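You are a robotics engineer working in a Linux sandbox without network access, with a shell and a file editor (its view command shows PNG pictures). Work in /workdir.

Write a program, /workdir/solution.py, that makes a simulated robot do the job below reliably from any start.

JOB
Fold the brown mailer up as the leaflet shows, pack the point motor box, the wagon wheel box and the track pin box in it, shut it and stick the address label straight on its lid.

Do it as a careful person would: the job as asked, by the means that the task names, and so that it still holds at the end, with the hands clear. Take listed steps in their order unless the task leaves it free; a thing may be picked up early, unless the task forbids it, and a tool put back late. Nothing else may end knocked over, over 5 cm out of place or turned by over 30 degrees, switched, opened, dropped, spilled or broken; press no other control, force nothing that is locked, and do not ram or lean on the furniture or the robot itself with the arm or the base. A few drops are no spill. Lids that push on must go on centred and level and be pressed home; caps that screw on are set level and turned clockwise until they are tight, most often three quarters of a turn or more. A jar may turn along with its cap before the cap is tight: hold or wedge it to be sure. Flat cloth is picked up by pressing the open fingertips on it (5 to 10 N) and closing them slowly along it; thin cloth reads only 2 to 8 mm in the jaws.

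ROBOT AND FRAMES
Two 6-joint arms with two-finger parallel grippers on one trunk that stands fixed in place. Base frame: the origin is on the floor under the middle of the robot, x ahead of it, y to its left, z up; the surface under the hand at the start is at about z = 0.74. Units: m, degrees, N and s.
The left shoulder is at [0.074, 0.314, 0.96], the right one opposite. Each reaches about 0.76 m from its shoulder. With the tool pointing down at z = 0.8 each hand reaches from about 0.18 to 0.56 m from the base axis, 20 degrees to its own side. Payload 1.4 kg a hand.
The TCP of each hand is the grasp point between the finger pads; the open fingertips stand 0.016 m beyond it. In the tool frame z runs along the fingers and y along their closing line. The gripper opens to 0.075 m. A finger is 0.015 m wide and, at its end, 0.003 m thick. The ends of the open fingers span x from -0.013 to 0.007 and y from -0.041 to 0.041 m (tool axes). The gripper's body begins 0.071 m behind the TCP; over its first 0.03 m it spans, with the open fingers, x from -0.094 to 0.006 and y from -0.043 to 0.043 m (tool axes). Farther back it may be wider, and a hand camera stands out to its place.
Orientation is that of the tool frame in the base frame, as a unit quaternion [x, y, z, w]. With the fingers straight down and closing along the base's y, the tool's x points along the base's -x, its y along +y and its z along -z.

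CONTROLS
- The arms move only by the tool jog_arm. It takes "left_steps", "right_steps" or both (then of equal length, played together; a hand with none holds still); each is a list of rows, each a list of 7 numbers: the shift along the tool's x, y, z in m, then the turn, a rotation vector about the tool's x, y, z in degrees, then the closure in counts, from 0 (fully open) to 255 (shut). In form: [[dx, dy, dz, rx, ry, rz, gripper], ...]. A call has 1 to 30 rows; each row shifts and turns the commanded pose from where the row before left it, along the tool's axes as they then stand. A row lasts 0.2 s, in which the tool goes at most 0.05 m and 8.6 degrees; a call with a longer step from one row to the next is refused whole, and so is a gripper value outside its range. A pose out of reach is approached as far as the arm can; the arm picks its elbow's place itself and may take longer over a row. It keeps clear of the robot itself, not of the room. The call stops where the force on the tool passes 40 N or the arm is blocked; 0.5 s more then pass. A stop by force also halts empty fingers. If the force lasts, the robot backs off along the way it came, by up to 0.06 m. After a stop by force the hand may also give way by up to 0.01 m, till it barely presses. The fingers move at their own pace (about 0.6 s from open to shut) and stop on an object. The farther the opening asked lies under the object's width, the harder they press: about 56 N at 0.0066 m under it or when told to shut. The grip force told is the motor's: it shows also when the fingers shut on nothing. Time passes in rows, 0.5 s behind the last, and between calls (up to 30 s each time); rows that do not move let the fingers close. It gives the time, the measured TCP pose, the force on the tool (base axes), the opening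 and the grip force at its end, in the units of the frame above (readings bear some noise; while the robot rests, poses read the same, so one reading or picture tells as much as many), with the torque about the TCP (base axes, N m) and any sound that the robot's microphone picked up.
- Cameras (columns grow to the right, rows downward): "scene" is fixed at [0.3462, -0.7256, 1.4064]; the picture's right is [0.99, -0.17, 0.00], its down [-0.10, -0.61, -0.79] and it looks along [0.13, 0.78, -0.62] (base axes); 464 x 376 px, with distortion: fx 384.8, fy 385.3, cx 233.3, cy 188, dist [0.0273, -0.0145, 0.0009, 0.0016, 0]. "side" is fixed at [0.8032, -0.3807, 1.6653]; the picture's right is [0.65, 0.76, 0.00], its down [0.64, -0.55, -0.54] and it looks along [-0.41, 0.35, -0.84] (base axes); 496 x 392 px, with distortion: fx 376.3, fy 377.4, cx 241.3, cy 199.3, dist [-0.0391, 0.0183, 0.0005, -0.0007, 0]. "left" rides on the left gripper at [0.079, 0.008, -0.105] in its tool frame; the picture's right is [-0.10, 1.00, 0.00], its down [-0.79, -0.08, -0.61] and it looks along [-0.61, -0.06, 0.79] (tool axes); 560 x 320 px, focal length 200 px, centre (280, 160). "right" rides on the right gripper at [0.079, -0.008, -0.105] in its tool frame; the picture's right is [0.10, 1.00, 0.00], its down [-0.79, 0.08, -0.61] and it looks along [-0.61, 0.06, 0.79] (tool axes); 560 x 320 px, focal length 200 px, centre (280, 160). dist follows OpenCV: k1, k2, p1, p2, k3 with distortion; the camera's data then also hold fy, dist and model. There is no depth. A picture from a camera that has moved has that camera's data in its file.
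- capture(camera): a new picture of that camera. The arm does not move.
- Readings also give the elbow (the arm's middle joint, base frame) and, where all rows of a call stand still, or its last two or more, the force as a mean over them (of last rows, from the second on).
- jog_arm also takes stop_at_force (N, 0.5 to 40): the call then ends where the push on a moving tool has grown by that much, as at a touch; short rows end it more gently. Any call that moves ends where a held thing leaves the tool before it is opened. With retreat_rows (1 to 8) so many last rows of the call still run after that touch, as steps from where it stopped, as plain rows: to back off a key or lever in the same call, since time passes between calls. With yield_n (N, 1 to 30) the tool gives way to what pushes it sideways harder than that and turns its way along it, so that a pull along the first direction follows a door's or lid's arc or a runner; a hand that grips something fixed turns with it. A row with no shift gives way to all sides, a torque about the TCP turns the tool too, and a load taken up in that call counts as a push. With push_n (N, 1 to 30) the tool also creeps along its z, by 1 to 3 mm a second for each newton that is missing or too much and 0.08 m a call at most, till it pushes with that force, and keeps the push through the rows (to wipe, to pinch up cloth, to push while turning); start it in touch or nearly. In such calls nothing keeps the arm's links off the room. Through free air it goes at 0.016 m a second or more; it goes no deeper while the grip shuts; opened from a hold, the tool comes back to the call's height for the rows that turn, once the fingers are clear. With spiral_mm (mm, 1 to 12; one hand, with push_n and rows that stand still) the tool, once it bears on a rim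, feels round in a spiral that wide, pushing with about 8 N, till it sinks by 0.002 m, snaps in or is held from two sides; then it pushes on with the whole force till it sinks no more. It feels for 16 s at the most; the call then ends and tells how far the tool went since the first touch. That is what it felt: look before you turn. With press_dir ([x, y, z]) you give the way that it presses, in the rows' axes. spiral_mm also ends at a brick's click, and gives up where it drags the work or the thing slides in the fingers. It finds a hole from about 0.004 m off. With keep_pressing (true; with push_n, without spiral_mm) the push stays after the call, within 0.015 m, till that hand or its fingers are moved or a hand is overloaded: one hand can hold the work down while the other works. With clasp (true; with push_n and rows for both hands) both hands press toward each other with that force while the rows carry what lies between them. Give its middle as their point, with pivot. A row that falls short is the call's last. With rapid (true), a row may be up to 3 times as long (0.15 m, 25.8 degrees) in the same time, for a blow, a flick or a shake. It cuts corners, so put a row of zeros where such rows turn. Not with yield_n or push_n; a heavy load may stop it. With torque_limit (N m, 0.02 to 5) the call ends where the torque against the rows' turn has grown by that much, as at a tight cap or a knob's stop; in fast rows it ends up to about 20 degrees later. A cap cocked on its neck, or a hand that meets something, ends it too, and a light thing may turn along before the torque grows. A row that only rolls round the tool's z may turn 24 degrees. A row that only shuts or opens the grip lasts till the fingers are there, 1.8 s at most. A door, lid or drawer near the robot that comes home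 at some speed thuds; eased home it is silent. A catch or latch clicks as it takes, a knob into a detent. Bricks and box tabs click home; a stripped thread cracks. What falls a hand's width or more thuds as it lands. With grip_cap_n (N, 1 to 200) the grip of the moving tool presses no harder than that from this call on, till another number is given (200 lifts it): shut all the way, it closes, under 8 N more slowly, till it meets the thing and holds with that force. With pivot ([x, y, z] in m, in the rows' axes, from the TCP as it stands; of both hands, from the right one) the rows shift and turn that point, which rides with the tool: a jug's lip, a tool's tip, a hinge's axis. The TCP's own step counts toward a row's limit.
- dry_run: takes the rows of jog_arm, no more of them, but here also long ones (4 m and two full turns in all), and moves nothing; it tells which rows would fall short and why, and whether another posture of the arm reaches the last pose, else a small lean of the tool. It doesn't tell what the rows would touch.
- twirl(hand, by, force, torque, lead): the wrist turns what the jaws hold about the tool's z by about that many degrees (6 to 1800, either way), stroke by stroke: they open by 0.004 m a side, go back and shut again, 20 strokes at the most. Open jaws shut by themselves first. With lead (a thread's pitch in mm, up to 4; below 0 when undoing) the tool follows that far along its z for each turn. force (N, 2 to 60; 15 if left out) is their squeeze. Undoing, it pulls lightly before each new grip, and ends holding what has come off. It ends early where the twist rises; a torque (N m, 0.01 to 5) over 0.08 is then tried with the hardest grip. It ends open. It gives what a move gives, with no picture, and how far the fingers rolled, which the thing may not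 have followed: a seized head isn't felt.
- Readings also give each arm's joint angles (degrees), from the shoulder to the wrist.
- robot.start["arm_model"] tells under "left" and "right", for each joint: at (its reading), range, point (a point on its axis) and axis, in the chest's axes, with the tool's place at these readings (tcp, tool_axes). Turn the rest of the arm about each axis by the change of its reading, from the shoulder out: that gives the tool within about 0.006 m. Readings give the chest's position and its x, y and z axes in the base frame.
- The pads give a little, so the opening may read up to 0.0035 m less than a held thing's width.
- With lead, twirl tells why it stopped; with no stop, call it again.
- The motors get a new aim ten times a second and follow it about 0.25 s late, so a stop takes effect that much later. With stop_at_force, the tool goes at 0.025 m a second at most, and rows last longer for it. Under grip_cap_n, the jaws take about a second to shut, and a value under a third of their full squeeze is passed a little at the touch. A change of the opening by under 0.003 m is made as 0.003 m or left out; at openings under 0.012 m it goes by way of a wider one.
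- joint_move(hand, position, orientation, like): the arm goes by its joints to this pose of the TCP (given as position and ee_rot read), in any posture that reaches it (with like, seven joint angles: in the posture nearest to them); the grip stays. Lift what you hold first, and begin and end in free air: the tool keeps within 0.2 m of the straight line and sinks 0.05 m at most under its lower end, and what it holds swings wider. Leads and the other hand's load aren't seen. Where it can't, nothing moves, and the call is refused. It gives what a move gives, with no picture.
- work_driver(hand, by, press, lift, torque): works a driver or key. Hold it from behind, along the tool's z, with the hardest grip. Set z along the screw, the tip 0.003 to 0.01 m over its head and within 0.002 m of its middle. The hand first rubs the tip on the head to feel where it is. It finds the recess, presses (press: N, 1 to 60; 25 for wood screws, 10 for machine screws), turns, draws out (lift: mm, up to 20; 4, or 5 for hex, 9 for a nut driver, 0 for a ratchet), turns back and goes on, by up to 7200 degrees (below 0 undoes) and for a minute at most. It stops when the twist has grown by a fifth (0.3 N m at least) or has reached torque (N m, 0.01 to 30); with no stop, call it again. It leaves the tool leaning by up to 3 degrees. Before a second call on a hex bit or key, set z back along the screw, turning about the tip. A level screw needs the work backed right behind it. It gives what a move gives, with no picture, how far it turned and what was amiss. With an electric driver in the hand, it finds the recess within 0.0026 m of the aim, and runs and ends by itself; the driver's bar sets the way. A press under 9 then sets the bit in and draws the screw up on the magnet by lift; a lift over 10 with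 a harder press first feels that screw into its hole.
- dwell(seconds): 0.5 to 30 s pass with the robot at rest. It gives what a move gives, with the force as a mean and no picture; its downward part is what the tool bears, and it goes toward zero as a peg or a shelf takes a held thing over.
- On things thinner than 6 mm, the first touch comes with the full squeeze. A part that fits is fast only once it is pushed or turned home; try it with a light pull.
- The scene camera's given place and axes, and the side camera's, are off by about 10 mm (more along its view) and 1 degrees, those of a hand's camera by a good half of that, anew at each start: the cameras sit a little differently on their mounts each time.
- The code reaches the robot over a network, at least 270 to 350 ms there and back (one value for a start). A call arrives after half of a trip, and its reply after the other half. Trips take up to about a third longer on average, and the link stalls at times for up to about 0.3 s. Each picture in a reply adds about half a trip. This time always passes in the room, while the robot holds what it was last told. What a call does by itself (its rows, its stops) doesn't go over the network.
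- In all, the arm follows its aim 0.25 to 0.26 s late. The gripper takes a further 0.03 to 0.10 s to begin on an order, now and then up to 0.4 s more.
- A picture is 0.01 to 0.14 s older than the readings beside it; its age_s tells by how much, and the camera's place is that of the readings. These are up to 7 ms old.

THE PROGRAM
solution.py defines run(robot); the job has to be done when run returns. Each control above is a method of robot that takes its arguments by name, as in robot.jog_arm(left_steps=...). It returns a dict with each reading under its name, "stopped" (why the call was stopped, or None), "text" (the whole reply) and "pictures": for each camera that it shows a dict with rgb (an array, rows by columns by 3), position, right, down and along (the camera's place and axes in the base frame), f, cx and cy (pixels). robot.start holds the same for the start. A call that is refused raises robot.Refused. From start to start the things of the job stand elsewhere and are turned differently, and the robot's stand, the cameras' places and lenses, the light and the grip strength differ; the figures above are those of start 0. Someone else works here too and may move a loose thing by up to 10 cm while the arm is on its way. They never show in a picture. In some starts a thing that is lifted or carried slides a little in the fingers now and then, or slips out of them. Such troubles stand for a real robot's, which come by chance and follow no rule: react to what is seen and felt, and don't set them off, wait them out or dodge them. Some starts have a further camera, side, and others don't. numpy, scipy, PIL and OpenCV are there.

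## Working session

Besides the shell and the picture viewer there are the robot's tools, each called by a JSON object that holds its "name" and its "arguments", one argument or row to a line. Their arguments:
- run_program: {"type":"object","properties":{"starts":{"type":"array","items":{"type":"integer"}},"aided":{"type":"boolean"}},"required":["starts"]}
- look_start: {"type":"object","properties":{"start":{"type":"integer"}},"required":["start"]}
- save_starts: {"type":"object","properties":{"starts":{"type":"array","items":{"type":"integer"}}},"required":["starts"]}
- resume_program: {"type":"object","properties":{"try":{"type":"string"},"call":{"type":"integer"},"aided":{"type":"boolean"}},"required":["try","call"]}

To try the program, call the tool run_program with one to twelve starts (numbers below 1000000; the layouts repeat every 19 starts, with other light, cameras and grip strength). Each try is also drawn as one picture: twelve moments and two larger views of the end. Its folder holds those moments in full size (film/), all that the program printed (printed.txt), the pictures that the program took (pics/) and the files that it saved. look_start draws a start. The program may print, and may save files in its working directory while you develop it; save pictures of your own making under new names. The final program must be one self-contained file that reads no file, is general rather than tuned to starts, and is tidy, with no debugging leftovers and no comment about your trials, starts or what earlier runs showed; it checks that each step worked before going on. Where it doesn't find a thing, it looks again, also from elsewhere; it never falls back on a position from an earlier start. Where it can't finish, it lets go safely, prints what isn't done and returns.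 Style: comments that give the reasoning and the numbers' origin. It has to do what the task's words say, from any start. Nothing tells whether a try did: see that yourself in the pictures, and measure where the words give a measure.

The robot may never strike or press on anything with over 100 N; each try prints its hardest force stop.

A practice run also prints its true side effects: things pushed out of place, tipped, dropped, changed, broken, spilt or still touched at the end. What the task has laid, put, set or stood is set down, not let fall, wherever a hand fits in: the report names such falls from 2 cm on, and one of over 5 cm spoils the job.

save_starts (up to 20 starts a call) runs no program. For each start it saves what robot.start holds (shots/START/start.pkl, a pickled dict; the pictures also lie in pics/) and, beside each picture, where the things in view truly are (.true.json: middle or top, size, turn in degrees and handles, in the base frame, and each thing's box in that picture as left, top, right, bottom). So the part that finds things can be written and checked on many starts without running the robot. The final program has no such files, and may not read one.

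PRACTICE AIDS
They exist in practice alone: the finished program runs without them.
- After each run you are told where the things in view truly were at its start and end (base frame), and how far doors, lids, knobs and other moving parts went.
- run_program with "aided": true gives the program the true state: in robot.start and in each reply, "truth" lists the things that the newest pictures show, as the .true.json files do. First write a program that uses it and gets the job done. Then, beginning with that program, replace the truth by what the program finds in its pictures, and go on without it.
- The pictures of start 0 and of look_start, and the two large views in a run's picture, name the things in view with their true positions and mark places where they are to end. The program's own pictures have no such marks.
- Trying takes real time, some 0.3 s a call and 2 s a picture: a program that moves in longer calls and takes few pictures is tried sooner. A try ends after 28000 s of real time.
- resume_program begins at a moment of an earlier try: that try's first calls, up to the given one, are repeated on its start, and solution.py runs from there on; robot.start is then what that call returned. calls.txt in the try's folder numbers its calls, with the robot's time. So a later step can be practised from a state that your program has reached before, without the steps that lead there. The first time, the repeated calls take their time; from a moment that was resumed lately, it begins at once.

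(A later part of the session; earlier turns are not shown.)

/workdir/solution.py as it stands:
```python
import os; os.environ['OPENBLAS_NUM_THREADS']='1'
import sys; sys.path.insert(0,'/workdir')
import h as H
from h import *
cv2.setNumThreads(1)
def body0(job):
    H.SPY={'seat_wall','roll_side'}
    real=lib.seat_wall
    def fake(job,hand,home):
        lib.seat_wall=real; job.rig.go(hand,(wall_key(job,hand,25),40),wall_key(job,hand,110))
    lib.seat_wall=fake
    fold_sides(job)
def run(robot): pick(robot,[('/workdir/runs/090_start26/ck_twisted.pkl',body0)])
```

```bash
cd /workdir && cat src/j_close.py src/k_label.py
```

```text
# ---------------------------------------------------------------- closing

LID_X = HALF_X + WALL               # the lid's crease on the flat blank
TUCK_X = LID_X + LID
WINGS = [hand + " wing" for hand in HANDS]


def wing_key(job, hand, lid, wing):
    """On a wing from its tip and slightly from outside; this one grip serves to turn both wing and lid."""
    k = SIDE[hand]
    panel = job.mailer.folded({"lid": lid, hand + " wing": wing}).panel(hand + " wing")
    return panel @ astride((LID_X + 62, k * (LID_Y + 43), CARD / 2), (-cosd(33), -k * sind(33), 0), (-sind(33), k * cosd(33), 0))


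def fold_wings(job):
    """Turn both wings in and lower the lid until they stand inside the side walls, which then hold them."""
    rig = job.rig

    def key(hand, lid=None, wing=None):
        return wing_key(job, hand, job.angles["lid"] if lid is None else lid, job.angles[hand + " wing"] if wing is None else wing)

    def sweep(lid, wing):
        ends = [(job.angles["lid"], lid)] + [(job.angles[name], job.angles[name] if wing is None else wing) for name in WINGS]
        steps = np.linspace(*np.transpose(ends), 2 + int(np.ptp(ends, axis=1).max() / 5))[1:]
        rig.both({hand: [key(hand, step[0], step[1 + i]) for step in steps] for i, hand in enumerate(HANDS)}, 120, 15)
        job.expect(dict(zip(("lid", *WINGS), steps[-1])))

    def act():
        shift_mailer(job, lambda: closing_station(job), move_tray)
        for hand in HANDS:
            job.approach(hand, lambda: withdrawn(key(hand), 45), 30, ranges={"lid": job.angles["lid"] + np.array([-8, 8])})
            job.busy.add(hand)
        rig.both({hand: [key(hand)] for hand in HANDS}, 80)
        for hand in HANDS:
            rig.pinch(hand, 0.8, 4.5)
        if job.angles["lid"] < 12:
            sweep(62, None)         # so that the lid will rest at some 30 degrees, and keep the wings in
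        sweep(10, None)
        sweep(10, 90.5)
        sweep(41, 90.3)
        rig.play({hand: [(arm.aim_q, 24)] for hand, arm in job.arms.items()}, may_stop=True)
        rig.both({hand: [withdrawn(key(hand), 45)] for hand in HANDS}, 80, 15)
        job.busy.clear()
        job.expect({"lid": 36, **dict.fromkeys(WINGS, 87)})

    def check():
        job.see("left", {"lid": (-8, 60), **dict.fromkeys(WINGS, (-4, 96))}, least=3, doubt=3)
        return min(job.angles[name] for name in WINGS) > 76 and job.angles["lid"] > 20

    job.insist("turning the wings in", act, check)


def tuck_key(job, lid, tuck):
    """On the tuck flap from its left edge, so that the last joint turns it."""
    return job.mailer.folded({"lid": lid, "tuck": tuck}).panel("tuck") @ astride((TUCK_X + 44, 62, CARD / 2), (0, -1, 0), (1, 0, 0))


def crease_tuck(job):
    """Bend the tuck flap until it stands at about 50 degrees; a right fingertip keeps the lid from giving way."""
    rig = job.rig

    def prop(back):
        point = carry(unfold({**job.angles, "lid": job.angles["lid"] + 1})["lid"], (LID_X + 30, -35, -back))
        return job.frame @ tool(point, (0, 30), 90, CORNER + (0, 2, 0))

    def beside():
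        """The wrist does not turn as far back as the flap stands; the closing jaws gather it in."""
        keys = [tuck_key(job, job.angles["lid"], tuck) for tuck in (job.angles["tuck"], max(job.angles["tuck"], 14))]
        return pose(keys[0][:3, 3], keys[1][:3, :3])

    def act():
        job.approach("right", lambda: prop(20), 0)
        rig.go("right", prop(0), speed=40)
        rig.settle("right")
        job.busy.add("right")
        tuck = max(job.angles["tuck"], 14)
        job.approach("left", lambda: withdrawn(beside(), 40), 40, like=(10, 50, 110, -50, 10, 110),
                     ranges={name: job.angles[name] + np.array([-8, 8]) for name in ("lid", "tuck")}, doubt=3)
        rig.go("left", beside(), (tuck_key(job, job.angles["lid"] + 2, tuck), 10), speed=60, slack=20)
        rig.pinch("left", 0.8, 4.5)
        job.expect({"lid": 38, "tuck": 54})
        rig.go("left", *(tuck_key(job, 38, a) for a in (*np.linspace(tuck, 98, 7)[1:], 84, 70, 54)), speed=70, slack=20)
        job.release("left", 25, 40)
        rig.go("right", prop(30))
        job.busy.clear()
        job.expect({"lid": 38, "tuck": 48})

    def check():
        job.see("left", {"lid": (20, 70), "tuck": (-10, 90)}, least=2)
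        return job.angles["tuck"] > 32

    job.insist("creasing the tuck flap", act, check)


def vee_key(job, lid, tuck, r=54.0, off=3.0, lean=None, opening=None):
    """The left hand's open fingertips: one on the tuck flap, r from its crease, and one so far off the lid.

    With lean and opening given, only the fingertip on the lid is kept in place.
    """
    panels = unfold({"back": 90, "lid": lid, "tuck": tuck})
    on_tuck, on_lid = carry(panels["tuck"], (TUCK_X + r, 20, 0)), carry(panels["lid"], (TUCK_X - 36, 20, -off))
    point, finger = (on_tuck, -1) if lean is None else (on_lid, 1)
    if lean is None:
        span, normal = on_lid - on_tuck, panels["lid"][:3, 2]
        lean = max(0, np.degrees(np.arctan2(span[2], span[0])))
        opening = np.clip(span @ normal / (normal @ (cosd(lean), 0, sind(lean))), 0 if tuck > 70 else 58, OPEN)
    R = turn((0, -lean, 0)) @ fork((0, 0, 0), 0, 25, -90)[:3, :3]
    return job.frame @ pose(point - R @ (CORNER + (0, finger * opening / 2, 0)), R), opening


def tuck_tip(job):
    """How far the tuck flap's tip is inside the front wall, and how far above it."""
    x, _, z = carry(unfold(job.angles)["tuck"], (TUCK_X + 68, 0, 0))
    return x + HALF_X - CARD / 2, z - WALL


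def tucked(job):
    inside, above = tuck_tip(job)
    return above < -3 and (inside > -4 or job.angles["lid"] > 83)     # a flap left outside holds the lid at 75


def tuck_in(job):
    """Bend the tuck flap to 120 degrees, at which its tip passes inside the front wall, and lower the lid.

    The light mailer slides back under this push until it meets a right fingertip. The lid gives way too,
    and the left fingertip slips on the flap, so each step is watched.
    """
    rig, arm = job.rig, job.arms["left"]

    def behind(back, z=64):
        return job.frame @ pose((HALF_X + 4 + back, -22, z), turn((0, 10, 0))) @ fork((0, 0, 0), 0, 52, 90, CORNER)

    def look(lid, tuck):
        job.expect({"lid": lid, "tuck": tuck})
        job.see("left", {"lid": (34, 76), "tuck": (tuck - 30, tuck + 14)}, least=3, doubt=3)

    def steer(push, most, off, *way):
        """Lead the spot of the flap that the fingertip is on to where it lies at these angles.

        The command leads the hand by some 12 mm, mostly for the joints' friction; `push` is the share of that which is kept.
        """
        finger, flap = CORNER - (0, arm.opening / 2, 0), job.mailer.panel("tuck")
        r = np.clip(carry(inverse(flap), carry(arm.now(), finger))[0] - TUCK_X, 20, 58)
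        lead = carry(between(arm.now(), arm.true(arm.aim_q), push), finger) - carry(flap, (TUCK_X + r, 20, 0))
        B_LOG("    steer", 0, r, lead, np.array(tuck_tip(job)))
        rig.go("left", *((pose(lead) @ T, w) for T, w in (vee_key(job, *step, min(r, most), off) for step in way)), speed=50, slack=15)
        look(*way[-1])

    job.approach("right", lambda: behind(10, 90), 0)
    rig.go("right", behind(10), job.arms["right"].pressing(behind(0), -job.frame[:3, 0]), speed=50)
    job.busy.add("right")
    lid, tuck = job.angles["lid"], job.angles["tuck"]
    job.approach("left", lambda: vee_key(job, lid - 1, tuck - 15)[0], vee_key(job, lid - 1, tuck - 15)[1])
    job.busy.add("left")
    keys = [vee_key(job, *step) for step in np.linspace((lid + 2, tuck), (51, 92), 4)]
    rig.go("left", *((arm.pressing(T, 1.5 * job.frame[:3, 0]), w) for T, w in keys), speed=50, slack=15)
    look(52, 90)
    for _ in range(5):
        steer(1, 58, 3, (job.angles["lid"] - 3, job.angles["tuck"] + 8), (46, min(job.angles["tuck"] + 32, 122)))
        if tuck_tip(job)[0] > 6:
            break
    for off in (-2, -5, -8):    # now the other fingertip leads; let go too early, the tip would spring out over the wall
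        if tuck_tip(job)[0] > 2 and tuck_tip(job)[1] > -13:
            steer(0.3, 36, off, ((job.angles["lid"] + 67) / 2, 118), (67, 112))
    if not tucked(job):
        raise Trouble("the flap's tip does not get inside the front wall")
    rig.go("right", behind(10), withdrawn(behind(15), 70), slack=30)
    rig.go("left", *(vee_key(job, a, 112, 36, 0, lean, w) for a, lean, w in ((69, 22, 58), (71, 12, OPEN))), speed=50, slack=15)
    job.expect({"lid": 70, "tuck": 100})
    job.busy.discard("right")
    job.park("right")
    rig.go("left", *(vee_key(job, a, 90, 36, 0, (90 - a) / 2, OPEN) for a in (77, 84, 90)), speed=50, slack=15)
    job.expect({"lid": 86, "tuck": 90})
    job.lift("left")


def press_lid(job):
    """The flap's friction holds the lid wherever it is left, so its front edge is pressed down onto the walls."""
    def key(z):
        return job.frame @ tool((-38, 0, z), (12, -12))

    job.approach("left", lambda: key(110), 0)
    job.rig.go("left", key(TOP + 8), key(TOP), speed=40)
    job.rig.bear("left", 10)
    job.expect({"lid": 91})
    job.lift("left")


def closing_station(job):
    """Far enough out for the hands to lie level beside the lid, and near enough to reach behind it."""
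    return job.station((468, -10, 0), (5, 12, 2))


def close(job):
    def act():
        if not tucked(job):
            tuck_in(job)
        press_lid(job)

    def check():
        job.see("left", {"lid": (25, 94), "tuck": (20, 110)}, least=2)
        return job.angles["lid"] > 88 and tucked(job)

    fold_wings(job)
    B_MARK(job, "wings")
    crease_tuck(job)
    B_MARK(job, "tuck")
    job.insist("shutting the lid", act, check)
    job.expect({"lid": 91, "tuck": 90})
    B_MARK(job, "shut")


# ---------------------------------------------------------------- the label

GRIP_X = -31.0      # where the fingertips take the label, from its middle: 9 mm in from its free end
PLACE = level(0, -20, 0, TOP)       # where the leaflet has it: upright, a little right of the lid's middle


def label_key(frame, x, z, grip):
    """The right hand with its fingertips at (x, z) of a label's frame, diving steeply and skewed in the jaws' plane."""
    dive, skew, camera = grip
    return frame @ pose((x, 0, z), turn((0, dive, 0)) @ turn((0, 0, skew))) @ astride((0, 0, 0), (1, 0, 0), (0, camera, 0))


def on_feeder(job):
    """Whether the label is still seen on its feeder; one that hangs from the fingers is left out of the pictures."""
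    label, arm = job.label, job.arms["right"]
    views = [job.rig.look(camera) for camera in ("right", *job.rig.fixed)]
    if arm.load:
        for view in views:
            cover(view, carry(arm.now() @ arm.load[1], arm.load[0].pieces[0]))
    seen = label.find(views, label.frame) or not arm.load and label.find(views)
    B_LOG("    feeder", 0, seen, label.quality * 100)
    return seen


def peel_label(job):
    """Pinch the label's free end and draw it up and off; returns the grip."""
    rig, label, arm = job.rig, job.label, job.arms["right"]
    job.spot(label, "right", fixed=True)

    def room(grip):
        return min(job.rating("right", [(label_key(frame, x, z, grip), job.mailer) for x, z in way], opening,
                              ("fingers label", *FINGERS_ON_CARD), 6, 8)
                   for frame, way, opening in ((label.frame, ((-60, 5), (GRIP_X, 0), (-70, 95)), 20),
                                               (job.frame @ PLACE, ((-15, 60), (GRIP_X, 6), (-70, 20)), 6)))

    grips = [(dive, skew, camera) for skew in (0, 12, -12, 24, -24) for dive in (45, 52, 38) for camera in (-1, 1)]
    grip = max(grips, key=lambda grip: room(grip) - abs(grip[1]) / 8)
    B_LOG("    grip", round(room(grip)) - 9 * (grip != (45, 0, -1)), grip)

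    def key(x, z, y=0):
        return label_key(label.frame @ pose((0, y, 0)), x, z, grip)

    # One camera judges height poorly, so the fingertips first feel the feeder's top beside the label.
    job.approach("right", lambda: key(0, 25, 45), 0, thing=label)
    rig.touch("right", key(0, 1.5, 45), force=4)
    rig.go("right", key(0, 20, 45), key(-60, 25), (key(-58, 0), 32), slack=12)
    rig.settle("right")
    job.spot(label, "right")
    if np.linalg.norm(gap(arm.now(), key(-58, 0))) > 15:
        raise Trouble("the feeder has been moved")
    rig.go("right", key(-50, -1.5), key(GRIP_X, -1.5), speed=40)
    rig.settle("right")
    rig.grasp("right", 0)
    rig.go("right", key(GRIP_X - 4, 12), key(-48, 35), key(-72, 95), speed=40, slack=20)
    # It hangs from the fingers with its glue bare, and must touch nothing on its way.
    arm.load = Solid([block((GRIP_X - 10, 25), (-34, 34), (-75, 5))]), inverse(label_key(np.eye(4), GRIP_X, 0, grip))
    if on_feeder(job):
        raise Trouble("the fingers have missed it")
    return grip


def lay_label(job, grip):
    """The hanging far end touches first; the rest is laid down after it, and held while the fingers slide off the glue."""
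    rig = job.rig

    def key(x, z):
        return label_key(job.frame @ PLACE, GRIP_X + x, z, grip)

    # The label hangs some 65 degrees steep from fingers that dive at 45; each degree more brings its end 1 mm nearer.
    lead = grip[0] - 34
    job.approach("right", lambda: key(0, 90), 0)
    job.arms["right"].load = None
    job.busy.add("right")
    rig.go("right", key(lead, 62), speed=40)
    rig.settle("right")
    rig.go("right", *(key(lead * share, z) for share, z in ((1, 42), (0.65, 30), (0.25, 16), (0, 6))), speed=40)
    job.hold("left", [(x, PLACE[1, 3]) for x in (22, 30)], 8, [key(0, 6), key(-21, 5)], z=TOP)
    rig.grasp("right", 6, may_stop=True)
    rig.go("right", key(-9, 5), key(-21, 5), speed=20)
    rig.go("right", key(-43, 20), speed=40)
    job.busy.clear()
    job.lift("left")


def label_on_lid(job):
    """The label's frame if it is seen on the lid, where it is all that is not brown."""
    stuck = Thing("label", lambda view: -brown(view), slab_marks(80, 60, 0, (1, 3, 6)), job.label.solid.pieces, TOP, None, [0])
    views = [job.rig.look(camera) for camera in ("right", *job.rig.fixed)]
    return stuck.frame if stuck.find(views, job.frame @ PLACE) else None


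def smooth_label(job):
    """Press it on from the end that sticks to the end that is free; the fingers do not slide, which would ruck it."""
    def key(x, z, pitch):
        return job.frame @ PLACE @ fork((x, 0, z), 0, pitch, 0, CORNER)

    pitch = job.feasible("right", [(p, [(key(x, 12, p), job.mailer) for x in (30, -30)]) for p in (10, 20, 30, 40)], 36)
    job.approach("right", lambda: key(30, 30, pitch), 36)
    job.rig.go("right", key(30, 6, pitch))
    job.rig.touch("right", key(30, 0, pitch), CORNER, 8)
    for before, x in ((30, 15), (15, 0), (0, -15), (-15, -30)):
        pressed = job.arms["right"].pressing(key(x, 0, pitch), -8 * UP)
        job.rig.go("right", key(before, 16, pitch), key(x, 16, pitch), key(x, 1, pitch), pressed, pressed, speed=50)
    job.lift("right")


def stick_label(job):
    peeled = []

    def act():
        if not peeled or on_feeder(job):
            peeled.append(peel_label(job))
            lay_label(job, peeled[-1])
        smooth_label(job)

    def check():
        job.park("left")
        job.approach("right", lambda: job.frame @ PLACE @ tool((-10, 0, 60), (20, 0)), OPEN)
        place = label_on_lid(job)
        B_LOG("    label", 0, place is not None and gap(job.frame @ PLACE, place))
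        return place is not None

    job.insist("sticking the label on", act, check)
    job.park()
    B_MARK(job, "stuck")
```

```bash
cd /workdir && ./mk ">survey" && cat solution.py | tail -12
```

```text
import sys; sys.path.insert(0,'/workdir')
import h as H
from h import *
cv2.setNumThreads(1)
def body0(job):
    survey(job)
    fold_ends(job)
    fold_sides(job)
    pack(job)
    close(job)
    stick_label(job)
def run(robot): pick(robot,[(None,body0)])
```

{"name": "run_program", "arguments": {
  "starts": [44,46,47,48,49,50,51,52,53,54,55,56],
  "aided": true
}}

```text
start 44: the program ran to its end; ended at 1424 s after 1032 calls; force stops 1, the hardest at 40 N; side effects: none; picture: runs/094_start44/film.png
truly, at the start (base frame, m): brown mailer middle [0.265, -0.067, 0.741], turned -111.0 degrees; point motor box middle [0.327, 0.282, 0.754], turned 124.0 degrees; brown mailer inside top [0.269, -0.068, 0.743], turned -111.0 degrees; wagon wheel box middle [0.395, 0.328, 0.754], turned 124.0 degrees; track pin box middle [0.463, 0.374, 0.754], turned 124.0 degrees; address label middle [0.375, -0.424, 0.815], turned -68.0 degrees; brown mailer left inner wall middle [0.339, 0.129, 0.741], turned to 0.0 degrees (shut 90.0, open 0.0); brown mailer left wall top middle [0.325, 0.092, 0.741], turned to 0.0 degrees (shut 90.0, open 0.0); brown mailer left outer wall middle [0.311, 0.055, 0.741], turned to -0.0 degrees (shut 90.0, open 0.0); brown mailer left front ear middle [0.22, 0.073, 0.741], turned to -0.0 degrees (shut 90.0, open 0.0); brown mailer back wall middle [0.352, -0.1, 0.741], turned to -0.0 degrees (shut 90.0, open 0.0); brown mailer front wall middle [0.179, -0.034, 0.741], turned to 0.0 degrees (shut 90.0, open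 0.0); brown mailer right outer wall middle [0.219, -0.189, 0.741], turned to -0.0 degrees (shut 90.0, open 0.0); brown mailer right back ear middle [0.31, -0.207, 0.741], turned to 0.0 degrees (shut 90.0, open 0.0); brown mailer right front ear middle [0.139, -0.142, 0.741], turned to -0.0 degrees (shut 90.0, open 0.0); brown mailer right wall top middle [0.205, -0.226, 0.741], turned to 0.0 degrees (shut 90.0, open 0.0)
truly, at the end (base frame, m): address label middle [0.483, -0.039, 0.814], turned -94.0 degrees; label feeder middle [0.415, -0.407, 0.777], turned -68.0 degrees; order board middle [0.392, 0.334, 0.743], turned 121.0 degrees; brown mailer left wall top middle [0.49, 0.072, 0.814], turned to 92.9 degrees (shut 90.0, open 0.0); brown mailer left outer wall middle [0.49, 0.075, 0.778], turned to 89.6 degrees (shut 90.0, open 0.0); brown mailer left inner wall middle [0.49, 0.068, 0.778], turned to 86.6 degrees (shut 90.0, open 0.0); brown mailer left lid wing middle [0.492, 0.064, 0.785], turned to 89.1 degrees (shut 90.0, open 0.0); brown mailer right wall top middle [0.479, -0.108, 0.814], turned to 92.8 degrees (shut 90.0, open 0.0); brown mailer front wall middle [0.428, -0.015, 0.778], turned to 89.3 degrees (shut 90.0, open 0.0)
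truly, parts that move: brown mailer left inner wall turns from 90 (shut) to 0 (open) degrees: 0 at the start, 0 to 109.6 on the way, 86.6 at the end; brown mailer left wall top turns from 90 (shut) to 0 (open) degrees: 0 at the start, 0 to 99.3 on the way, 92.9 at the end; brown mailer left outer wall turns from 90 (shut) to 0 (open) degrees: -0 at the start, -0.1 to 90.3 on the way, 89.6 at the end; brown mailer left front ear turns from 90 (shut) to 0 (open) degrees: -0 at the start, -44.4 to 159.4 on the way, 89.5 at the end; brown mailer back wall turns from 90 (shut) to 0 (open) degrees: -0 at the start, -0 to 92.4 on the way, 91 at the end; brown mailer front wall turns from 90 (shut) to 0 (open) degrees: 0 at the start, 0 to 153.4 on the way, 89.3 at the end; brown mailer right outer wall turns from 90 (shut) to 0 (open) degrees: -0 at the start, -0.3 to 90.3 on the way, 89.6 at the end; brown mailer right back ear turns from 90 (shut) to 0 (open) degrees: 0 at the start, 0 to 164.4 on the way, 89.5 at the end

start 46: the program ran to its end; ended at 1019 s after 724 calls; force stops 0; side effects: none; picture: runs/094_start46/film.png
truly, at the start (base frame, m): brown mailer middle [0.436, 0.028, 0.741], turned -93.0 degrees; point motor box middle [0.53, 0.508, 0.754], turned -21.0 degrees; brown mailer inside top [0.44, 0.028, 0.743], turned -93.0 degrees; wagon wheel box middle [0.501, 0.432, 0.754], turned -21.0 degrees; track pin box middle [0.472, 0.355, 0.754], turned -21.0 degrees; address label middle [0.488, -0.339, 0.815], turned -86.0 degrees; brown mailer right front ear middle [0.339, -0.083, 0.741], turned to -0.0 degrees (shut 90.0, open 0.0); brown mailer front wall middle [0.343, 0.033, 0.741], turned to 0.0 degrees (shut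 90.0, open 0.0); brown mailer right outer wall middle [0.43, -0.102, 0.741], turned to -0.0 degrees (shut 90.0, open 0.0); brown mailer right wall top middle [0.428, -0.141, 0.741], turned to 0.0 degrees (shut 90.0, open 0.0); brown mailer right inner wall middle [0.426, -0.181, 0.741], turned to 0.0 degrees (shut 90.0, open 0.0); brown mailer left front ear middle [0.35, 0.148, 0.741], turned to -0.0 degrees (shut 90.0, open 0.0); brown mailer right back ear middle [0.522, -0.091, 0.741], turned to 0.0 degrees (shut 90.0, open 0.0); brown mailer back wall middle [0.529, 0.024, 0.741], turned to -0.0 degrees (shut 90.0, open 0.0); brown mailer left outer wall middle [0.442, 0.158, 0.741], turned to -0.0 degrees (shut 90.0, open 0.0); order board middle [0.502, 0.434, 0.743], turned -21.0 degrees
truly, at the end (base frame, m): brown mailer middle [0.466, -0.01, 0.741], turned -90.0 degrees; point motor box middle [0.53, 0.508, 0.754], turned -21.0 degrees; brown mailer inside top [0.47, -0.01, 0.743], turned -90.0 degrees; wagon wheel box middle [0.501, 0.432, 0.754], turned -21.0 degrees; track pin box middle [0.472, 0.355, 0.754], turned -21.0 degrees; address label middle [0.488, -0.339, 0.815], turned -86.0 degrees; brown mailer lid middle [0.523, -0.01, 0.869], turned to -0.4 degrees (shut 90.0, open 0.0); brown mailer left wall top middle [0.466, 0.08, 0.815], turned to 79.7 degrees (shut 90.0, open 0.0); brown mailer tuck flap middle [0.524, -0.01, 0.957], turned to -0.1 degrees (shut 90.0, open 0.0); brown mailer left lid wing middle [0.528, 0.099, 0.869], turned to -8.7 degrees (shut 90.0, open 0.0); brown mailer left inner wall middle [0.466, 0.077, 0.78], turned to 99.6 degrees (shut 90.0, open 0.0); brown mailer left outer wall middle [0.466, 0.084, 0.778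], turned to 89.7 degrees (shut 90.0, open 0.0); brown mailer front wall middle [0.409, -0.01, 0.778], turned to 90.2 degrees (shut 90.0, open 0.0); brown mailer back wall middle [0.522, -0.01, 0.778], turned to 89.8 degrees (shut 90.0, open 0.0); brown mailer right wall top middle [0.466, -0.1, 0.815], turned to 81.2 degrees (shut 90.0, open 0.0); brown mailer right lid wing middle [0.523, -0.119, 0.869], turned to 0.2 degrees (shut 90.0, open 0.0)
truly, parts that move: brown mailer right front ear turns from 90 (shut) to 0 (open) degrees: -0 at the start, -73.2 to 162.2 on the way, 89.5 at the end; brown mailer front wall turns from 90 (shut) to 0 (open) degrees: 0 at the start, 0 to 161.6 on the way, 90.2 at the end; brown mailer right outer wall turns from 90 (shut) to 0 (open) degrees: -0 at the start, -2.6 to 90.3 on the way, 89.7 at the end; brown mailer right wall top turns from 90 (shut) to 0 (open) degrees: 0 at the start, -1.4 to 99 on the way, 81.2 at the end; brown mailer right inner wall turns from 90 (shut) to 0 (open) degrees: 0 at the start, -1.4 to 111 on the way, 98.2 at the end; brown mailer left front ear turns from 90 (shut) to 0 (open) degrees: -0 at the start, -73.2 to 161.5 on the way, 89.5 at the end; brown mailer right back ear turns from 90 (shut) to 0 (open) degrees: 0 at the start, 0 to 163.3 on the way, 89.5 at the end; brown mailer back wall turns from 90 (shut) to 0 (open) degrees: -0 at the start, -0 to 92.4 on the way, 89.8 at the end

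start 47: the program ran to its end; ended at 1592 s after 1119 calls; force stops 0; side effects: none; picture: runs/094_start47/film.png
truly, at the start (base frame, m): brown mailer middle [0.331, -0.071, 0.741], turned -98.0 degrees; point motor box middle [0.609, 0.331, 0.754], turned -46.0 degrees; brown mailer inside top [0.335, -0.072, 0.743], turned -98.0 degrees; wagon wheel box middle [0.55, 0.273, 0.754], turned -46.0 degrees; track pin box middle [0.492, 0.216, 0.754], turned -46.0 degrees; address label middle [0.417, -0.453, 0.815], turned -86.0 degrees; brown mailer front wall middle [0.239, -0.059, 0.741], turned to 0.0 degrees (shut 90.0, open 0.0); brown mailer right outer wall middle [0.314, -0.2, 0.741], turned to -0.0 degrees (shut 90.0, open 0.0); brown mailer back wall middle [0.424, -0.084, 0.741], turned to -0.0 degrees (shut 90.0, open 0.0); brown mailer right front ear middle [0.225, -0.174, 0.741], turned to -0.0 degrees (shut 90.0, open 0.0); brown mailer right back ear middle [0.407, -0.198, 0.741], turned to 0.0 degrees (shut 90.0, open 0.0); brown mailer right wall top middle [0.309, -0.24, 0.741], turned to 0.0 degrees (shut 90.0, open 0.0); brown mailer left outer wall middle [0.348, 0.057, 0.741], turned to -0.0 degrees (shut 90.0, open 0.0); brown mailer left front ear middle [0.256, 0.055, 0.741], turned to -0.0 degrees (shut 90.0, open 0.0); brown mailer left back ear middle [0.437, 0.031, 0.741], turned to 0.0 degrees (shut 90.0, open 0.0); brown mailer right inner wall middle [0.304, -0.279, 0.741], turned to 0.0 degrees (shut 90.0, open 0.0)
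truly, at the end (base frame, m): address label middle [0.417, -0.453, 0.815], turned -86.0 degrees; brown mailer lid middle [0.469, -0.008, 0.812], turned to 91.4 degrees (shut 90.0, open 0.0); brown mailer front wall middle [0.413, 0.0, 0.778], turned to 89.3 degrees (shut 90.0, open 0.0); brown mailer tuck flap middle [0.416, 0.0, 0.777], turned to 88.2 degrees (shut 90.0, open 0.0); brown mailer left wall top middle [0.483, 0.081, 0.814], turned to 92.7 degrees (shut 90.0, open 0.0); brown mailer right wall top middle [0.455, -0.097, 0.814], turned to 93.2 degrees (shut 90.0, open 0.0); brown mailer left lid wing middle [0.484, 0.073, 0.785], turned to 88.5 degrees (shut 90.0, open 0.0); brown mailer left front ear middle [0.451, 0.086, 0.777], turned to 89.5 degrees (shut 90.0, open 0.0); brown mailer left inner wall middle [0.482, 0.077, 0.778], turned to 87.4 degrees (shut 90.0, open 0.0); brown mailer back wall middle [0.524, -0.017, 0.778], turned to 91.0 degrees (shut 90.0, open 0.0); brown mailer left outer wall middle [0.483, 0.084, 0.778], turned to 89.7 degrees (shut 90.0, open 0.0); brown mailer right inner wall middle [0.456, -0.094, 0.778], turned to 86.3 degrees (shut 90.0, open 0.0); brown mailer right outer wall middle [0.455, -0.101, 0.778], turned to 89.6 degrees (shut 90.0, open 0.0); label feeder middle [0.46, -0.45, 0.777], turned -86.0 degrees; order board middle [0.553, 0.274, 0.743], turned -46.0 degrees; mailer leaflet middle [0.812, 0.026, 0.873], turned -95.0 degrees
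truly, parts that move: brown mailer front wall turns from 90 (shut) to 0 (open) degrees: 0 at the start, 0 to 153.4 on the way, 89.3 at the end; brown mailer right outer wall turns from 90 (shut) to 0 (open) degrees: -0 at the start, -2.8 to 90.3 on the way, 89.6 at the end; brown mailer back wall turns from 90 (shut) to 0 (open) degrees: -0 at the start, -0 to 92.4 on the way, 91 at the end; brown mailer right front ear turns from 90 (shut) to 0 (open) degrees: -0 at the start, -45.2 to 160.3 on the way, 89.5 at the end; brown mailer right back ear turns from 90 (shut) to 0 (open) degrees: 0 at the start, 0 to 165.9 on the way, 89.5 at the end; brown mailer right wall top turns from 90 (shut) to 0 (open) degrees: 0 at the start, -0.8 to 99.4 on the way, 93.2 at the end; brown mailer left outer wall turns from 90 (shut) to 0 (open) degrees: -0 at the start, -1.9 to 90.3 on the way, 89.7 at the end; brown mailer left front ear turns from 90 (shut) to 0 (open) degrees: -0 at the start, -45.2 to 160.5 on the way, 89.5 at the end

start 48: the program ran to its end; ended at 691 s after 480 calls; force stops 0; side effects: none; picture: runs/094_start48/film.png
truly, at the start (base frame, m): brown mailer middle [0.404, -0.066, 0.741], turned -109.0 degrees; point motor box middle [0.59, 0.319, 0.754], turned 55.0 degrees; brown mailer inside top [0.408, -0.067, 0.743], turned -109.0 degrees; wagon wheel box middle [0.657, 0.271, 0.754], turned 55.0 degrees; track pin box middle [0.723, 0.224, 0.754], turned 55.0 degrees; address label middle [0.527, -0.417, 0.815], turned -69.0 degrees; brown mailer front wall middle [0.316, -0.036, 0.741], turned to 0.0 degrees (shut 90.0, open 0.0); brown mailer right front ear middle [0.28, -0.146, 0.741], turned to -0.0 degrees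 (shut 90.0, open 0.0); brown mailer right outer wall middle [0.362, -0.189, 0.741], turned to -0.0 degrees (shut 90.0, open 0.0); brown mailer right wall top middle [0.35, -0.227, 0.741], turned to 0.0 degrees (shut 90.0, open 0.0); brown mailer left front ear middle [0.355, 0.072, 0.741], turned to -0.0 degrees (shut 90.0, open 0.0); brown mailer back wall middle [0.492, -0.096, 0.741], turned to -0.0 degrees (shut 90.0, open 0.0); brown mailer left outer wall middle [0.446, 0.057, 0.741], turned to -0.0 degrees (shut 90.0, open 0.0); brown mailer right back ear middle [0.454, -0.205, 0.741], turned to 0.0 degrees (shut 90.0, open 0.0); brown mailer right inner wall middle [0.337, -0.264, 0.741], turned to 0.0 degrees (shut 90.0, open 0.0); brown mailer left wall top middle [0.459, 0.095, 0.741], turned to 0.0 degrees (shut 90.0, open 0.0)
truly, at the end (base frame, m): brown mailer middle [0.292, 0.013, 0.742], turned -96.0 degrees; point motor box middle [0.59, 0.319, 0.754], turned 55.0 degrees; brown mailer inside top [0.296, 0.012, 0.743], turned -96.0 degrees; wagon wheel box middle [0.657, 0.271, 0.754], turned 55.0 degrees; track pin box middle [0.723, 0.224, 0.754], turned 55.0 degrees; address label middle [0.527, -0.417, 0.815], turned -69.0 degrees; label feeder middle [0.567, -0.402, 0.777], turned -69.0 degrees; brown mailer left inner wall middle [0.314, 0.22, 0.742], turned to -0.0 degrees (shut 90.0, open 0.0); brown mailer left wall top middle [0.31, 0.181, 0.742], turned to 0.5 degrees (shut 90.0, open 0.0); brown mailer left front ear middle [0.227, 0.133, 0.772], turned to -25.1 degrees (shut 90.0, open 0.0); brown mailer left outer wall middle [0.306, 0.142, 0.742], turned to 0.0 degrees (shut 90.0, open 0.0); brown mailer right lid wing middle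 [0.443, -0.113, 0.812], turned to 0.2 degrees (shut 90.0, open 0.0); brown mailer left back ear middle [0.373, 0.093, 0.782], turned to 93.3 degrees (shut 90.0, open 0.0); brown mailer left lid wing middle [0.466, 0.104, 0.812], turned to 0.2 degrees (shut 90.0, open 0.0); brown mailer right inner wall middle [0.27, -0.195, 0.742], turned to 0.0 degrees (shut 90.0, open 0.0); brown mailer right wall top middle [0.274, -0.156, 0.742], turned to 1.1 degrees (shut 90.0, open 0.0)
truly, parts that move: brown mailer front wall turns from 90 (shut) to 0 (open) degrees: 0 at the start, 0 to 154.7 on the way, 72 at the end; brown mailer right front ear turns from 90 (shut) to 0 (open) degrees: -0 at the start, -48.8 to 0.2 on the way, -25.1 at the end; brown mailer right outer wall turns from 90 (shut) to 0 (open) degrees: -0 at the start, -0.1 to 0.3 on the way, -0 at the end; brown mailer right wall top turns from 90 (shut) to 0 (open) degrees: 0 at the start, 0 to 1.2 on the way, 1.1 at the end; brown mailer left front ear turns from 90 (shut) to 0 (open) degrees: -0 at the start, -48.8 to 0.3 on the way, -25.1 at the end; brown mailer back wall turns from 90 (shut) to 0 (open) degrees: -0 at the start, -0 to 92.4 on the way, 33.9 at the end; brown mailer left outer wall turns from 90 (shut) to 0 (open) degrees: -0 at the start, -0 to 0.3 on the way, 0 at the end; brown mailer right back ear turns from 90 (shut) to 0 (open) degrees: 0 at the start, 0 to 165.8 on the way, 88.9 at the end

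start 49: the program ran to its end; ended at 1404 s after 940 calls; force stops 1, the hardest at 40 N; side effects: none; picture: runs/094_start49/film.png
truly, at the start (base frame, m): brown mailer middle [0.279, -0.02, 0.741], turned -74.0 degrees; point motor box middle [0.524, 0.347, 0.754], turned -83.0 degrees; brown mailer inside top [0.282, -0.019, 0.743], turned -74.0 degrees; wagon wheel box middle [0.443, 0.337, 0.754], turned -83.0 degrees; track pin box middle [0.361, 0.328, 0.754], turned -83.0 degrees; address label middle [0.382, -0.382, 0.815], turned -94.0 degrees; brown mailer front wall middle [0.189, -0.046, 0.741], turned to 0.0 degrees (shut 90.0, open 0.0); brown mailer right outer wall middle [0.314, -0.145, 0.741], turned to -0.0 degrees (shut 90.0, open 0.0); brown mailer back wall middle [0.368, 0.005, 0.741], turned to -0.0 degrees (shut 90.0, open 0.0); brown mailer right front ear middle [0.222, -0.156, 0.741], turned to -0.0 degrees (shut 90.0, open 0.0); brown mailer right back ear middle [0.398, -0.106, 0.741], turned to 0.0 degrees (shut 90.0, open 0.0); brown mailer right wall top middle [0.325, -0.184, 0.741], turned to 0.0 degrees (shut 90.0, open 0.0); brown mailer left outer wall middle [0.243, 0.105, 0.741], turned to -0.0 degrees (shut 90.0, open 0.0); brown mailer left front ear middle [0.159, 0.065, 0.741], turned to -0.0 degrees (shut 90.0, open 0.0); brown mailer left back ear middle [0.335, 0.116, 0.741], turned to 0.0 degrees (shut 90.0, open 0.0); brown mailer right inner wall middle [0.336, -0.221, 0.741], turned to 0.0 degrees (shut 90.0, open 0.0)
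truly, at the end (base frame, m): address label middle [0.499, -0.027, 0.814], turned -92.0 degrees; order board middle [0.445, 0.338, 0.743], turned -83.0 degrees; label feeder middle [0.425, -0.385, 0.777], turned -94.0 degrees; brown mailer left wall top middle [0.494, 0.083, 0.814], turned to 93.0 degrees (shut 90.0, open 0.0); brown mailer left outer wall middle [0.494, 0.086, 0.778], turned to 89.6 degrees (shut 90.0, open 0.0); brown mailer left inner wall middle [0.493, 0.079, 0.778], turned to 86.6 degrees (shut 90.0, open 0.0); brown mailer left lid wing middle [0.495, 0.075, 0.785], turned to 89.1 degrees (shut 90.0, open 0.0); brown mailer front wall middle [0.432, -0.004, 0.778], turned to 89.4 degrees (shut 90.0, open 0.0); brown mailer lid middle [0.489, -0.007, 0.812], turned to 91.4 degrees (shut 90.0, open 0.0)
truly, parts that move: brown mailer front wall turns from 90 (shut) to 0 (open) degrees: 0 at the start, 0 to 154.5 on the way, 89.4 at the end; brown mailer right outer wall turns from 90 (shut) to 0 (open) degrees: -0 at the start, -1.7 to 90.3 on the way, 89.7 at the end; brown mailer back wall turns from 90 (shut) to 0 (open) degrees: -0 at the start, -0 to 92.4 on the way, 91 at the end; brown mailer right front ear turns from 90 (shut) to 0 (open) degrees: -0 at the start, -47.6 to 161.6 on the way, 89.5 at the end; brown mailer right back ear turns from 90 (shut) to 0 (open) degrees: 0 at the start, 0 to 165.1 on the way, 89.5 at the end; brown mailer right wall top turns from 90 (shut) to 0 (open) degrees: 0 at the start, -1 to 99.4 on the way, 94.5 at the end; brown mailer left outer wall turns from 90 (shut) to 0 (open) degrees: -0 at the start, -0.1 to 90.3 on the way, 89.6 at the end; brown mailer left front ear turns from 90 (shut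) to 0 (open) degrees: -0 at the start, -47.6 to 160.8 on the way, 89.5 at the end

start 50: the program ran to its end; ended at 1332 s after 900 calls; force stops 0; side effects: none; picture: runs/094_start50/film.png
truly, at the start (base frame, m): brown mailer middle [0.387, -0.019, 0.741], turned -96.0 degrees; point motor box middle [0.513, 0.347, 0.754], turned 99.0 degrees; brown mailer inside top [0.391, -0.019, 0.743], turned -96.0 degrees; wagon wheel box middle [0.594, 0.36, 0.754], turned 99.0 degrees; track pin box middle [0.675, 0.372, 0.754], turned 99.0 degrees; address label middle [0.5, -0.393, 0.815], turned -67.0 degrees; brown mailer right front ear middle [0.284, -0.124, 0.741], turned to -0.0 degrees (shut 90.0, open 0.0); brown mailer front wall middle [0.294, -0.01, 0.741], turned to 0.0 degrees (shut 90.0, open 0.0); brown mailer right outer wall middle [0.374, -0.148, 0.741], turned to -0.0 degrees (shut 90.0, open 0.0); brown mailer right wall top middle [0.37, -0.188, 0.741], turned to 0.0 degrees (shut 90.0, open 0.0); brown mailer right inner wall middle [0.366, -0.227, 0.741], turned to 0.0 degrees (shut 90.0, open 0.0); brown mailer right back ear middle [0.466, -0.143, 0.741], turned to 0.0 degrees (shut 90.0, open 0.0); brown mailer back wall middle [0.479, -0.028, 0.741], turned to -0.0 degrees (shut 90.0, open 0.0); brown mailer left front ear middle [0.307, 0.105, 0.741], turned to -0.0 degrees (shut 90.0, open 0.0); brown mailer left outer wall middle [0.399, 0.111, 0.741], turned to -0.0 degrees (shut 90.0, open 0.0); brown mailer left back ear middle [0.489, 0.087, 0.741], turned to 0.0 degrees (shut 90.0, open 0.0)
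truly, at the end (base frame, m): address label middle [0.468, -0.024, 0.814], turned -94.0 degrees; label feeder middle [0.541, -0.376, 0.777], turned -66.0 degrees; brown mailer right wall top middle [0.458, -0.094, 0.814], turned to 94.1 degrees (shut 90.0, open 0.0); order board middle [0.592, 0.359, 0.743], turned 99.0 degrees; brown mailer left wall top middle [0.473, 0.085, 0.814], turned to 94.5 degrees (shut 90.0, open 0.0); brown mailer right outer wall middle [0.457, -0.098, 0.778], turned to 89.6 degrees (shut 90.0, open 0.0); brown mailer right lid wing middle [0.46, -0.087, 0.785], turned to 89.2 degrees (shut 90.0, open 0.0); brown mailer right inner wall middle [0.458, -0.091, 0.778], turned to 85.4 degrees (shut 90.0, open 0.0); brown mailer left outer wall middle [0.473, 0.089, 0.778], turned to 89.7 degrees (shut 90.0, open 0.0); brown mailer left inner wall middle [0.473, 0.082, 0.778], turned to 84.9 degrees (shut 90.0, open 0.0); brown mailer front wall middle [0.409, 0.0, 0.778], turned to 89.4 degrees (shut 90.0, open 0.0); brown mailer lid middle [0.466, -0.004, 0.812], turned to 91.4 degrees (shut 90.0, open 0.0); brown mailer back wall middle [0.521, -0.009, 0.778], turned to 91.0 degrees (shut 90.0, open 0.0)
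truly, parts that move: brown mailer right front ear turns from 90 (shut) to 0 (open) degrees: -0 at the start, -42.8 to 160.5 on the way, 89.5 at the end; brown mailer front wall turns from 90 (shut) to 0 (open) degrees: 0 at the start, 0 to 153.1 on the way, 89.4 at the end; brown mailer right outer wall turns from 90 (shut) to 0 (open) degrees: -0 at the start, -0.2 to 90.3 on the way, 89.6 at the end; brown mailer right wall top turns from 90 (shut) to 0 (open) degrees: 0 at the start, -0.8 to 99.3 on the way, 94.1 at the end; brown mailer right inner wall turns from 90 (shut) to 0 (open) degrees: 0 at the start, -0.8 to 106.7 on the way, 85.4 at the end; brown mailer right back ear turns from 90 (shut) to 0 (open) degrees: 0 at the start, 0 to 165.9 on the way, 89.5 at the end; brown mailer back wall turns from 90 (shut) to 0 (open) degrees: -0 at the start, -0 to 92.4 on the way, 91 at the end; brown mailer left front ear turns from 90 (shut) to 0 (open) degrees: -0 at the start, -42.8 to 160.5 on the way, 89.5 at the end

start 51: the program ran to its end; ended at 1449 s after 1010 calls; force stops 0; side effects: none; picture: runs/094_start51/film.png
truly, at the start (base frame, m): brown mailer middle [0.427, -0.017, 0.741], turned -85.0 degrees; point motor box middle [0.391, 0.358, 0.754], turned 107.0 degrees; brown mailer inside top [0.431, -0.017, 0.743], turned -85.0 degrees; wagon wheel box middle [0.469, 0.382, 0.754], turned 107.0 degrees; track pin box middle [0.548, 0.406, 0.754], turned 107.0 degrees; address label middle [0.546, -0.371, 0.815], turned -90.0 degrees; brown mailer right inner wall middle [0.447, -0.225, 0.741], turned to 0.0 degrees (shut 90.0, open 0.0); order board middle [0.468, 0.382, 0.743], turned 107.0 degrees; brown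 mailer right wall top middle [0.443, -0.186, 0.741], turned to 0.0 degrees (shut 90.0, open 0.0); brown mailer right front ear middle [0.347, -0.14, 0.741], turned to -0.0 degrees (shut 90.0, open 0.0); label feeder middle [0.589, -0.371, 0.777], turned -90.0 degrees; brown mailer right outer wall middle [0.44, -0.146, 0.741], turned to -0.0 degrees (shut 90.0, open 0.0); brown mailer right back ear middle [0.529, -0.123, 0.741], turned to 0.0 degrees (shut 90.0, open 0.0); brown mailer front wall middle [0.335, -0.026, 0.741], turned to 0.0 degrees (shut 90.0, open 0.0); brown mailer left inner wall middle [0.408, 0.191, 0.741], turned to 0.0 degrees (shut 90.0, open 0.0)
truly, at the end (base frame, m): address label middle [0.571, -0.375, 0.815], turned -98.0 degrees; brown mailer lid middle [0.481, -0.016, 0.812], turned to 91.4 degrees (shut 90.0, open 0.0); brown mailer right wall top middle [0.475, -0.106, 0.814], turned to 93.2 degrees (shut 90.0, open 0.0); brown mailer tuck flap middle [0.427, -0.013, 0.777], turned to 88.3 degrees (shut 90.0, open 0.0); brown mailer front wall middle [0.424, -0.013, 0.778], turned to 89.3 degrees (shut 90.0, open 0.0); brown mailer right lid wing middle [0.478, -0.099, 0.785], turned to 89.2 degrees (shut 90.0, open 0.0); brown mailer right inner wall middle [0.475, -0.103, 0.778], turned to 86.3 degrees (shut 90.0, open 0.0); brown mailer back wall middle [0.537, -0.02, 0.778], turned to 91.0 degrees (shut 90.0, open 0.0); brown mailer left wall top middle [0.487, 0.074, 0.814], turned to 93.0 degrees (shut 90.0, open 0.0); brown mailer right outer wall middle [0.475, -0.11, 0.778], turned to 89.6 degrees (shut 90.0, open 0.0); brown mailer left lid wing middle [0.489, 0.066, 0.785], turned to 89.1 degrees (shut 90.0, open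 0.0); brown mailer left inner wall middle [0.487, 0.07, 0.778], turned to 86.5 degrees (shut 90.0, open 0.0); brown mailer left outer wall middle [0.488, 0.077, 0.778], turned to 89.6 degrees (shut 90.0, open 0.0); order board middle [0.469, 0.383, 0.743], turned 107.0 degrees; label feeder middle [0.589, -0.371, 0.777], turned -90.0 degrees; mailer leaflet middle [0.915, -0.037, 0.873], turned -80.0 degrees
truly, parts that move: brown mailer right inner wall turns from 90 (shut) to 0 (open) degrees: 0 at the start, -1.4 to 111.3 on the way, 86.3 at the end; brown mailer right wall top turns from 90 (shut) to 0 (open) degrees: 0 at the start, -1.3 to 99 on the way, 93.2 at the end; brown mailer right front ear turns from 90 (shut) to 0 (open) degrees: -0 at the start, -72 to 160.7 on the way, 89.5 at the end; brown mailer right outer wall turns from 90 (shut) to 0 (open) degrees: -0 at the start, -2.9 to 90.3 on the way, 89.6 at the end; brown mailer right back ear turns from 90 (shut) to 0 (open) degrees: 0 at the start, 0 to 165.9 on the way, 89.5 at the end; brown mailer front wall turns from 90 (shut) to 0 (open) degrees: 0 at the start, 0 to 161.8 on the way, 89.3 at the end; brown mailer left inner wall turns from 90 (shut) to 0 (open) degrees: 0 at the start, -0.1 to 111 on the way, 86.5 at the end; brown mailer left wall top turns from 90 (shut) to 0 (open) degrees: 0 at the start, 0 to 95.6 on the way, 93 at the end

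start 52: the program ran to its end; ended at 1238 s after 836 calls; force stops 0; side effects: none; picture: runs/094_start52/film.png
truly, at the start (base frame, m): brown mailer middle [0.249, -0.017, 0.741], turned -102.0 degrees; point motor box middle [0.435, 0.436, 0.754], turned 2.0 degrees; brown mailer inside top [0.253, -0.018, 0.743], turned -102.0 degrees; wagon wheel box middle [0.439, 0.354, 0.754], turned 2.0 degrees; track pin box middle [0.442, 0.272, 0.754], turned 2.0 degrees; address label middle [0.357, -0.433, 0.815], turned -68.0 degrees; brown mailer back wall middle [0.341, -0.036, 0.741], turned to -0.0 degrees (shut 90.0, open 0.0); brown mailer right outer wall middle [0.223, -0.144, 0.741], turned to -0.0 degrees (shut 90.0, open 0.0); brown mailer right back ear middle [0.316, -0.148, 0.741], turned to 0.0 degrees (shut 90.0, open 0.0); brown mailer front wall middle [0.159, 0.002, 0.741], turned to 0.0 degrees (shut 90.0, open 0.0); brown mailer right wall top middle [0.215, -0.183, 0.741], turned to 0.0 degrees (shut 90.0, open 0.0); brown mailer right front ear middle [0.136, -0.111, 0.741], turned to -0.0 degrees (shut 90.0, open 0.0); brown mailer left back ear middle [0.362, 0.077, 0.741], turned to 0.0 degrees (shut 90.0, open 0.0); brown mailer left outer wall middle [0.276, 0.11, 0.741], turned to -0.0 degrees (shut 90.0, open 0.0); brown mailer lid middle [0.43, -0.054, 0.741], turned to -0.0 degrees (shut 90.0, open 0.0); brown mailer right lid wing middle [0.407, -0.161, 0.741], turned to 0.0 degrees (shut 90.0, open 0.0)
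truly, at the end (base frame, m): address label middle [0.485, -0.039, 0.814], turned -95.0 degrees; order board middle [0.444, 0.358, 0.743], turned 2.0 degrees; label feeder middle [0.397, -0.417, 0.777], turned -68.0 degrees; brown mailer left wall top middle [0.491, 0.073, 0.814], turned to 92.5 degrees (shut 90.0, open 0.0); brown mailer left outer wall middle [0.491, 0.076, 0.778], turned to 89.6 degrees (shut 90.0, open 0.0); brown mailer left inner wall middle [0.491, 0.069, 0.778], turned to 87.1 degrees (shut 90.0, open 0.0); brown mailer left lid wing middle [0.493, 0.065, 0.785], turned to 89.0 degrees (shut 90.0, open 0.0); brown mailer front wall middle [0.429, -0.013, 0.778], turned to 89.4 degrees (shut 90.0, open 0.0); brown mailer tuck flap middle [0.432, -0.013, 0.777], turned to 88.2 degrees (shut 90.0, open 0.0); brown mailer lid middle [0.486, -0.017, 0.812], turned to 91.5 degrees (shut 90.0, open 0.0)
truly, parts that move: brown mailer back wall turns from 90 (shut) to 0 (open) degrees: -0 at the start, -0 to 92.3 on the way, 90.9 at the end; brown mailer right outer wall turns from 90 (shut) to 0 (open) degrees: -0 at the start, -1.9 to 90.3 on the way, 89.6 at the end; brown mailer right back ear turns from 90 (shut) to 0 (open) degrees: 0 at the start, 0 to 159.7 on the way, 89.5 at the end; brown mailer front wall turns from 90 (shut) to 0 (open) degrees: 0 at the start, 0 to 162 on the way, 89.4 at the end; brown mailer right wall top turns from 90 (shut) to 0 (open) degrees: 0 at the start, -0.6 to 99 on the way, 92.8 at the end; brown mailer right front ear turns from 90 (shut) to 0 (open) degrees: -0 at the start, -75.1 to 160.7 on the way, 89.5 at the end; brown mailer left back ear turns from 90 (shut) to 0 (open) degrees: 0 at the start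, 0 to 161.8 on the way, 89.6 at the end; brown mailer left outer wall turns from 90 (shut) to 0 (open) degrees: -0 at the start, -2.1 to 90.3 on the way, 89.6 at the end

start 53: the program ran to its end; ended at 915 s after 652 calls; force stops 0; side effects: none; picture: runs/094_start53/film.png
truly, at the start (base frame, m): brown mailer middle [0.261, -0.016, 0.741], turned -83.0 degrees; point motor box middle [0.244, 0.361, 0.754], turned 97.0 degrees; brown mailer inside top [0.265, -0.015, 0.743], turned -83.0 degrees; wagon wheel box middle [0.326, 0.37, 0.754], turned 97.0 degrees; track pin box middle [0.407, 0.38, 0.754], turned 97.0 degrees; address label middle [0.364, -0.367, 0.815], turned -69.0 degrees; label feeder middle [0.404, -0.351, 0.777], turned -69.0 degrees; order board middle [0.324, 0.37, 0.743], turned 97.0 degrees; brown mailer left inner wall middle [0.235, 0.192, 0.741], turned to 0.0 degrees (shut 90.0, open 0.0); brown mailer right inner wall middle [0.286, -0.223, 0.741], turned to 0.0 degrees (shut 90.0, open 0.0); brown mailer left wall top middle [0.24, 0.153, 0.741], turned to 0.0 degrees (shut 90.0, open 0.0); brown mailer right wall top middle [0.282, -0.184, 0.741], turned to 0.0 degrees (shut 90.0, open 0.0); brown mailer left back ear middle [0.337, 0.11, 0.741], turned to 0.0 degrees (shut 90.0, open 0.0); brown mailer left outer wall middle [0.245, 0.113, 0.741], turned to -0.0 degrees (shut 90.0, open 0.0); brown mailer right outer wall middle [0.277, -0.145, 0.741], turned to -0.0 degrees (shut 90.0, open 0.0); brown mailer left lid wing middle [0.43, 0.115, 0.741], turned to 0.0 degrees (shut 90.0, open 0.0)
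truly, at the end (base frame, m): brown mailer middle [0.464, -0.011, 0.741], turned -90.0 degrees; point motor box middle [0.244, 0.361, 0.754], turned 97.0 degrees; brown mailer inside top [0.468, -0.011, 0.743], turned -90.0 degrees; wagon wheel box middle [0.326, 0.37, 0.754], turned 97.0 degrees; track pin box middle [0.407, 0.38, 0.754], turned 97.0 degrees; address label middle [0.364, -0.367, 0.815], turned -69.0 degrees; label feeder middle [0.404, -0.351, 0.777], turned -69.0 degrees; order board middle [0.324, 0.37, 0.743], turned 97.0 degrees; brown mailer left lid wing middle [0.522, 0.098, 0.869], turned to 0.1 degrees (shut 90.0, open 0.0); brown mailer left wall top middle [0.464, 0.079, 0.815], turned to 80.1 degrees (shut 90.0, open 0.0); brown mailer left outer wall middle [0.464, 0.082, 0.778], turned to 89.7 degrees (shut 90.0, open 0.0); brown mailer left inner wall middle [0.464, 0.075, 0.78], turned to 99.3 degrees (shut 90.0, open 0.0); brown mailer right lid wing middle [0.522, -0.12, 0.869], turned to 0.2 degrees (shut 90.0, open 0.0); brown mailer right wall top middle [0.465, -0.102, 0.815], turned to 79.7 degrees (shut 90.0, open 0.0); brown mailer right outer wall middle [0.465, -0.105, 0.778], turned to 89.7 degrees (shut 90.0, open 0.0); brown mailer right inner wall middle [0.465, -0.098, 0.78], turned to 99.6 degrees (shut 90.0, open 0.0)
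truly, parts that move: brown mailer left inner wall turns from 90 (shut) to 0 (open) degrees: 0 at the start, -0.8 to 111.7 on the way, 99.3 at the end; brown mailer right inner wall turns from 90 (shut) to 0 (open) degrees: 0 at the start, -0.3 to 110.4 on the way, 99.6 at the end; brown mailer left wall top turns from 90 (shut) to 0 (open) degrees: 0 at the start, -0.7 to 99 on the way, 80.1 at the end; brown mailer right wall top turns from 90 (shut) to 0 (open) degrees: 0 at the start, -0.2 to 99.2 on the way, 79.7 at the end; brown mailer left back ear turns from 90 (shut) to 0 (open) degrees: 0 at the start, 0 to 163.9 on the way, 89.7 at the end; brown mailer left outer wall turns from 90 (shut) to 0 (open) degrees: -0 at the start, -0.1 to 90.3 on the way, 89.7 at the end; brown mailer right outer wall turns from 90 (shut) to 0 (open) degrees: -0 at the start, -0.1 to 90.3 on the way, 89.7 at the end; brown mailer left lid wing turns from 90 (shut) to 0 (open) degrees: 0 at the start, 0 to 0.2 on the way, 0.1 at the end

start 54: the program ran to its end; ended at 1150 s after 833 calls; force stops 0; side effects: none; picture: runs/094_start54/film.png
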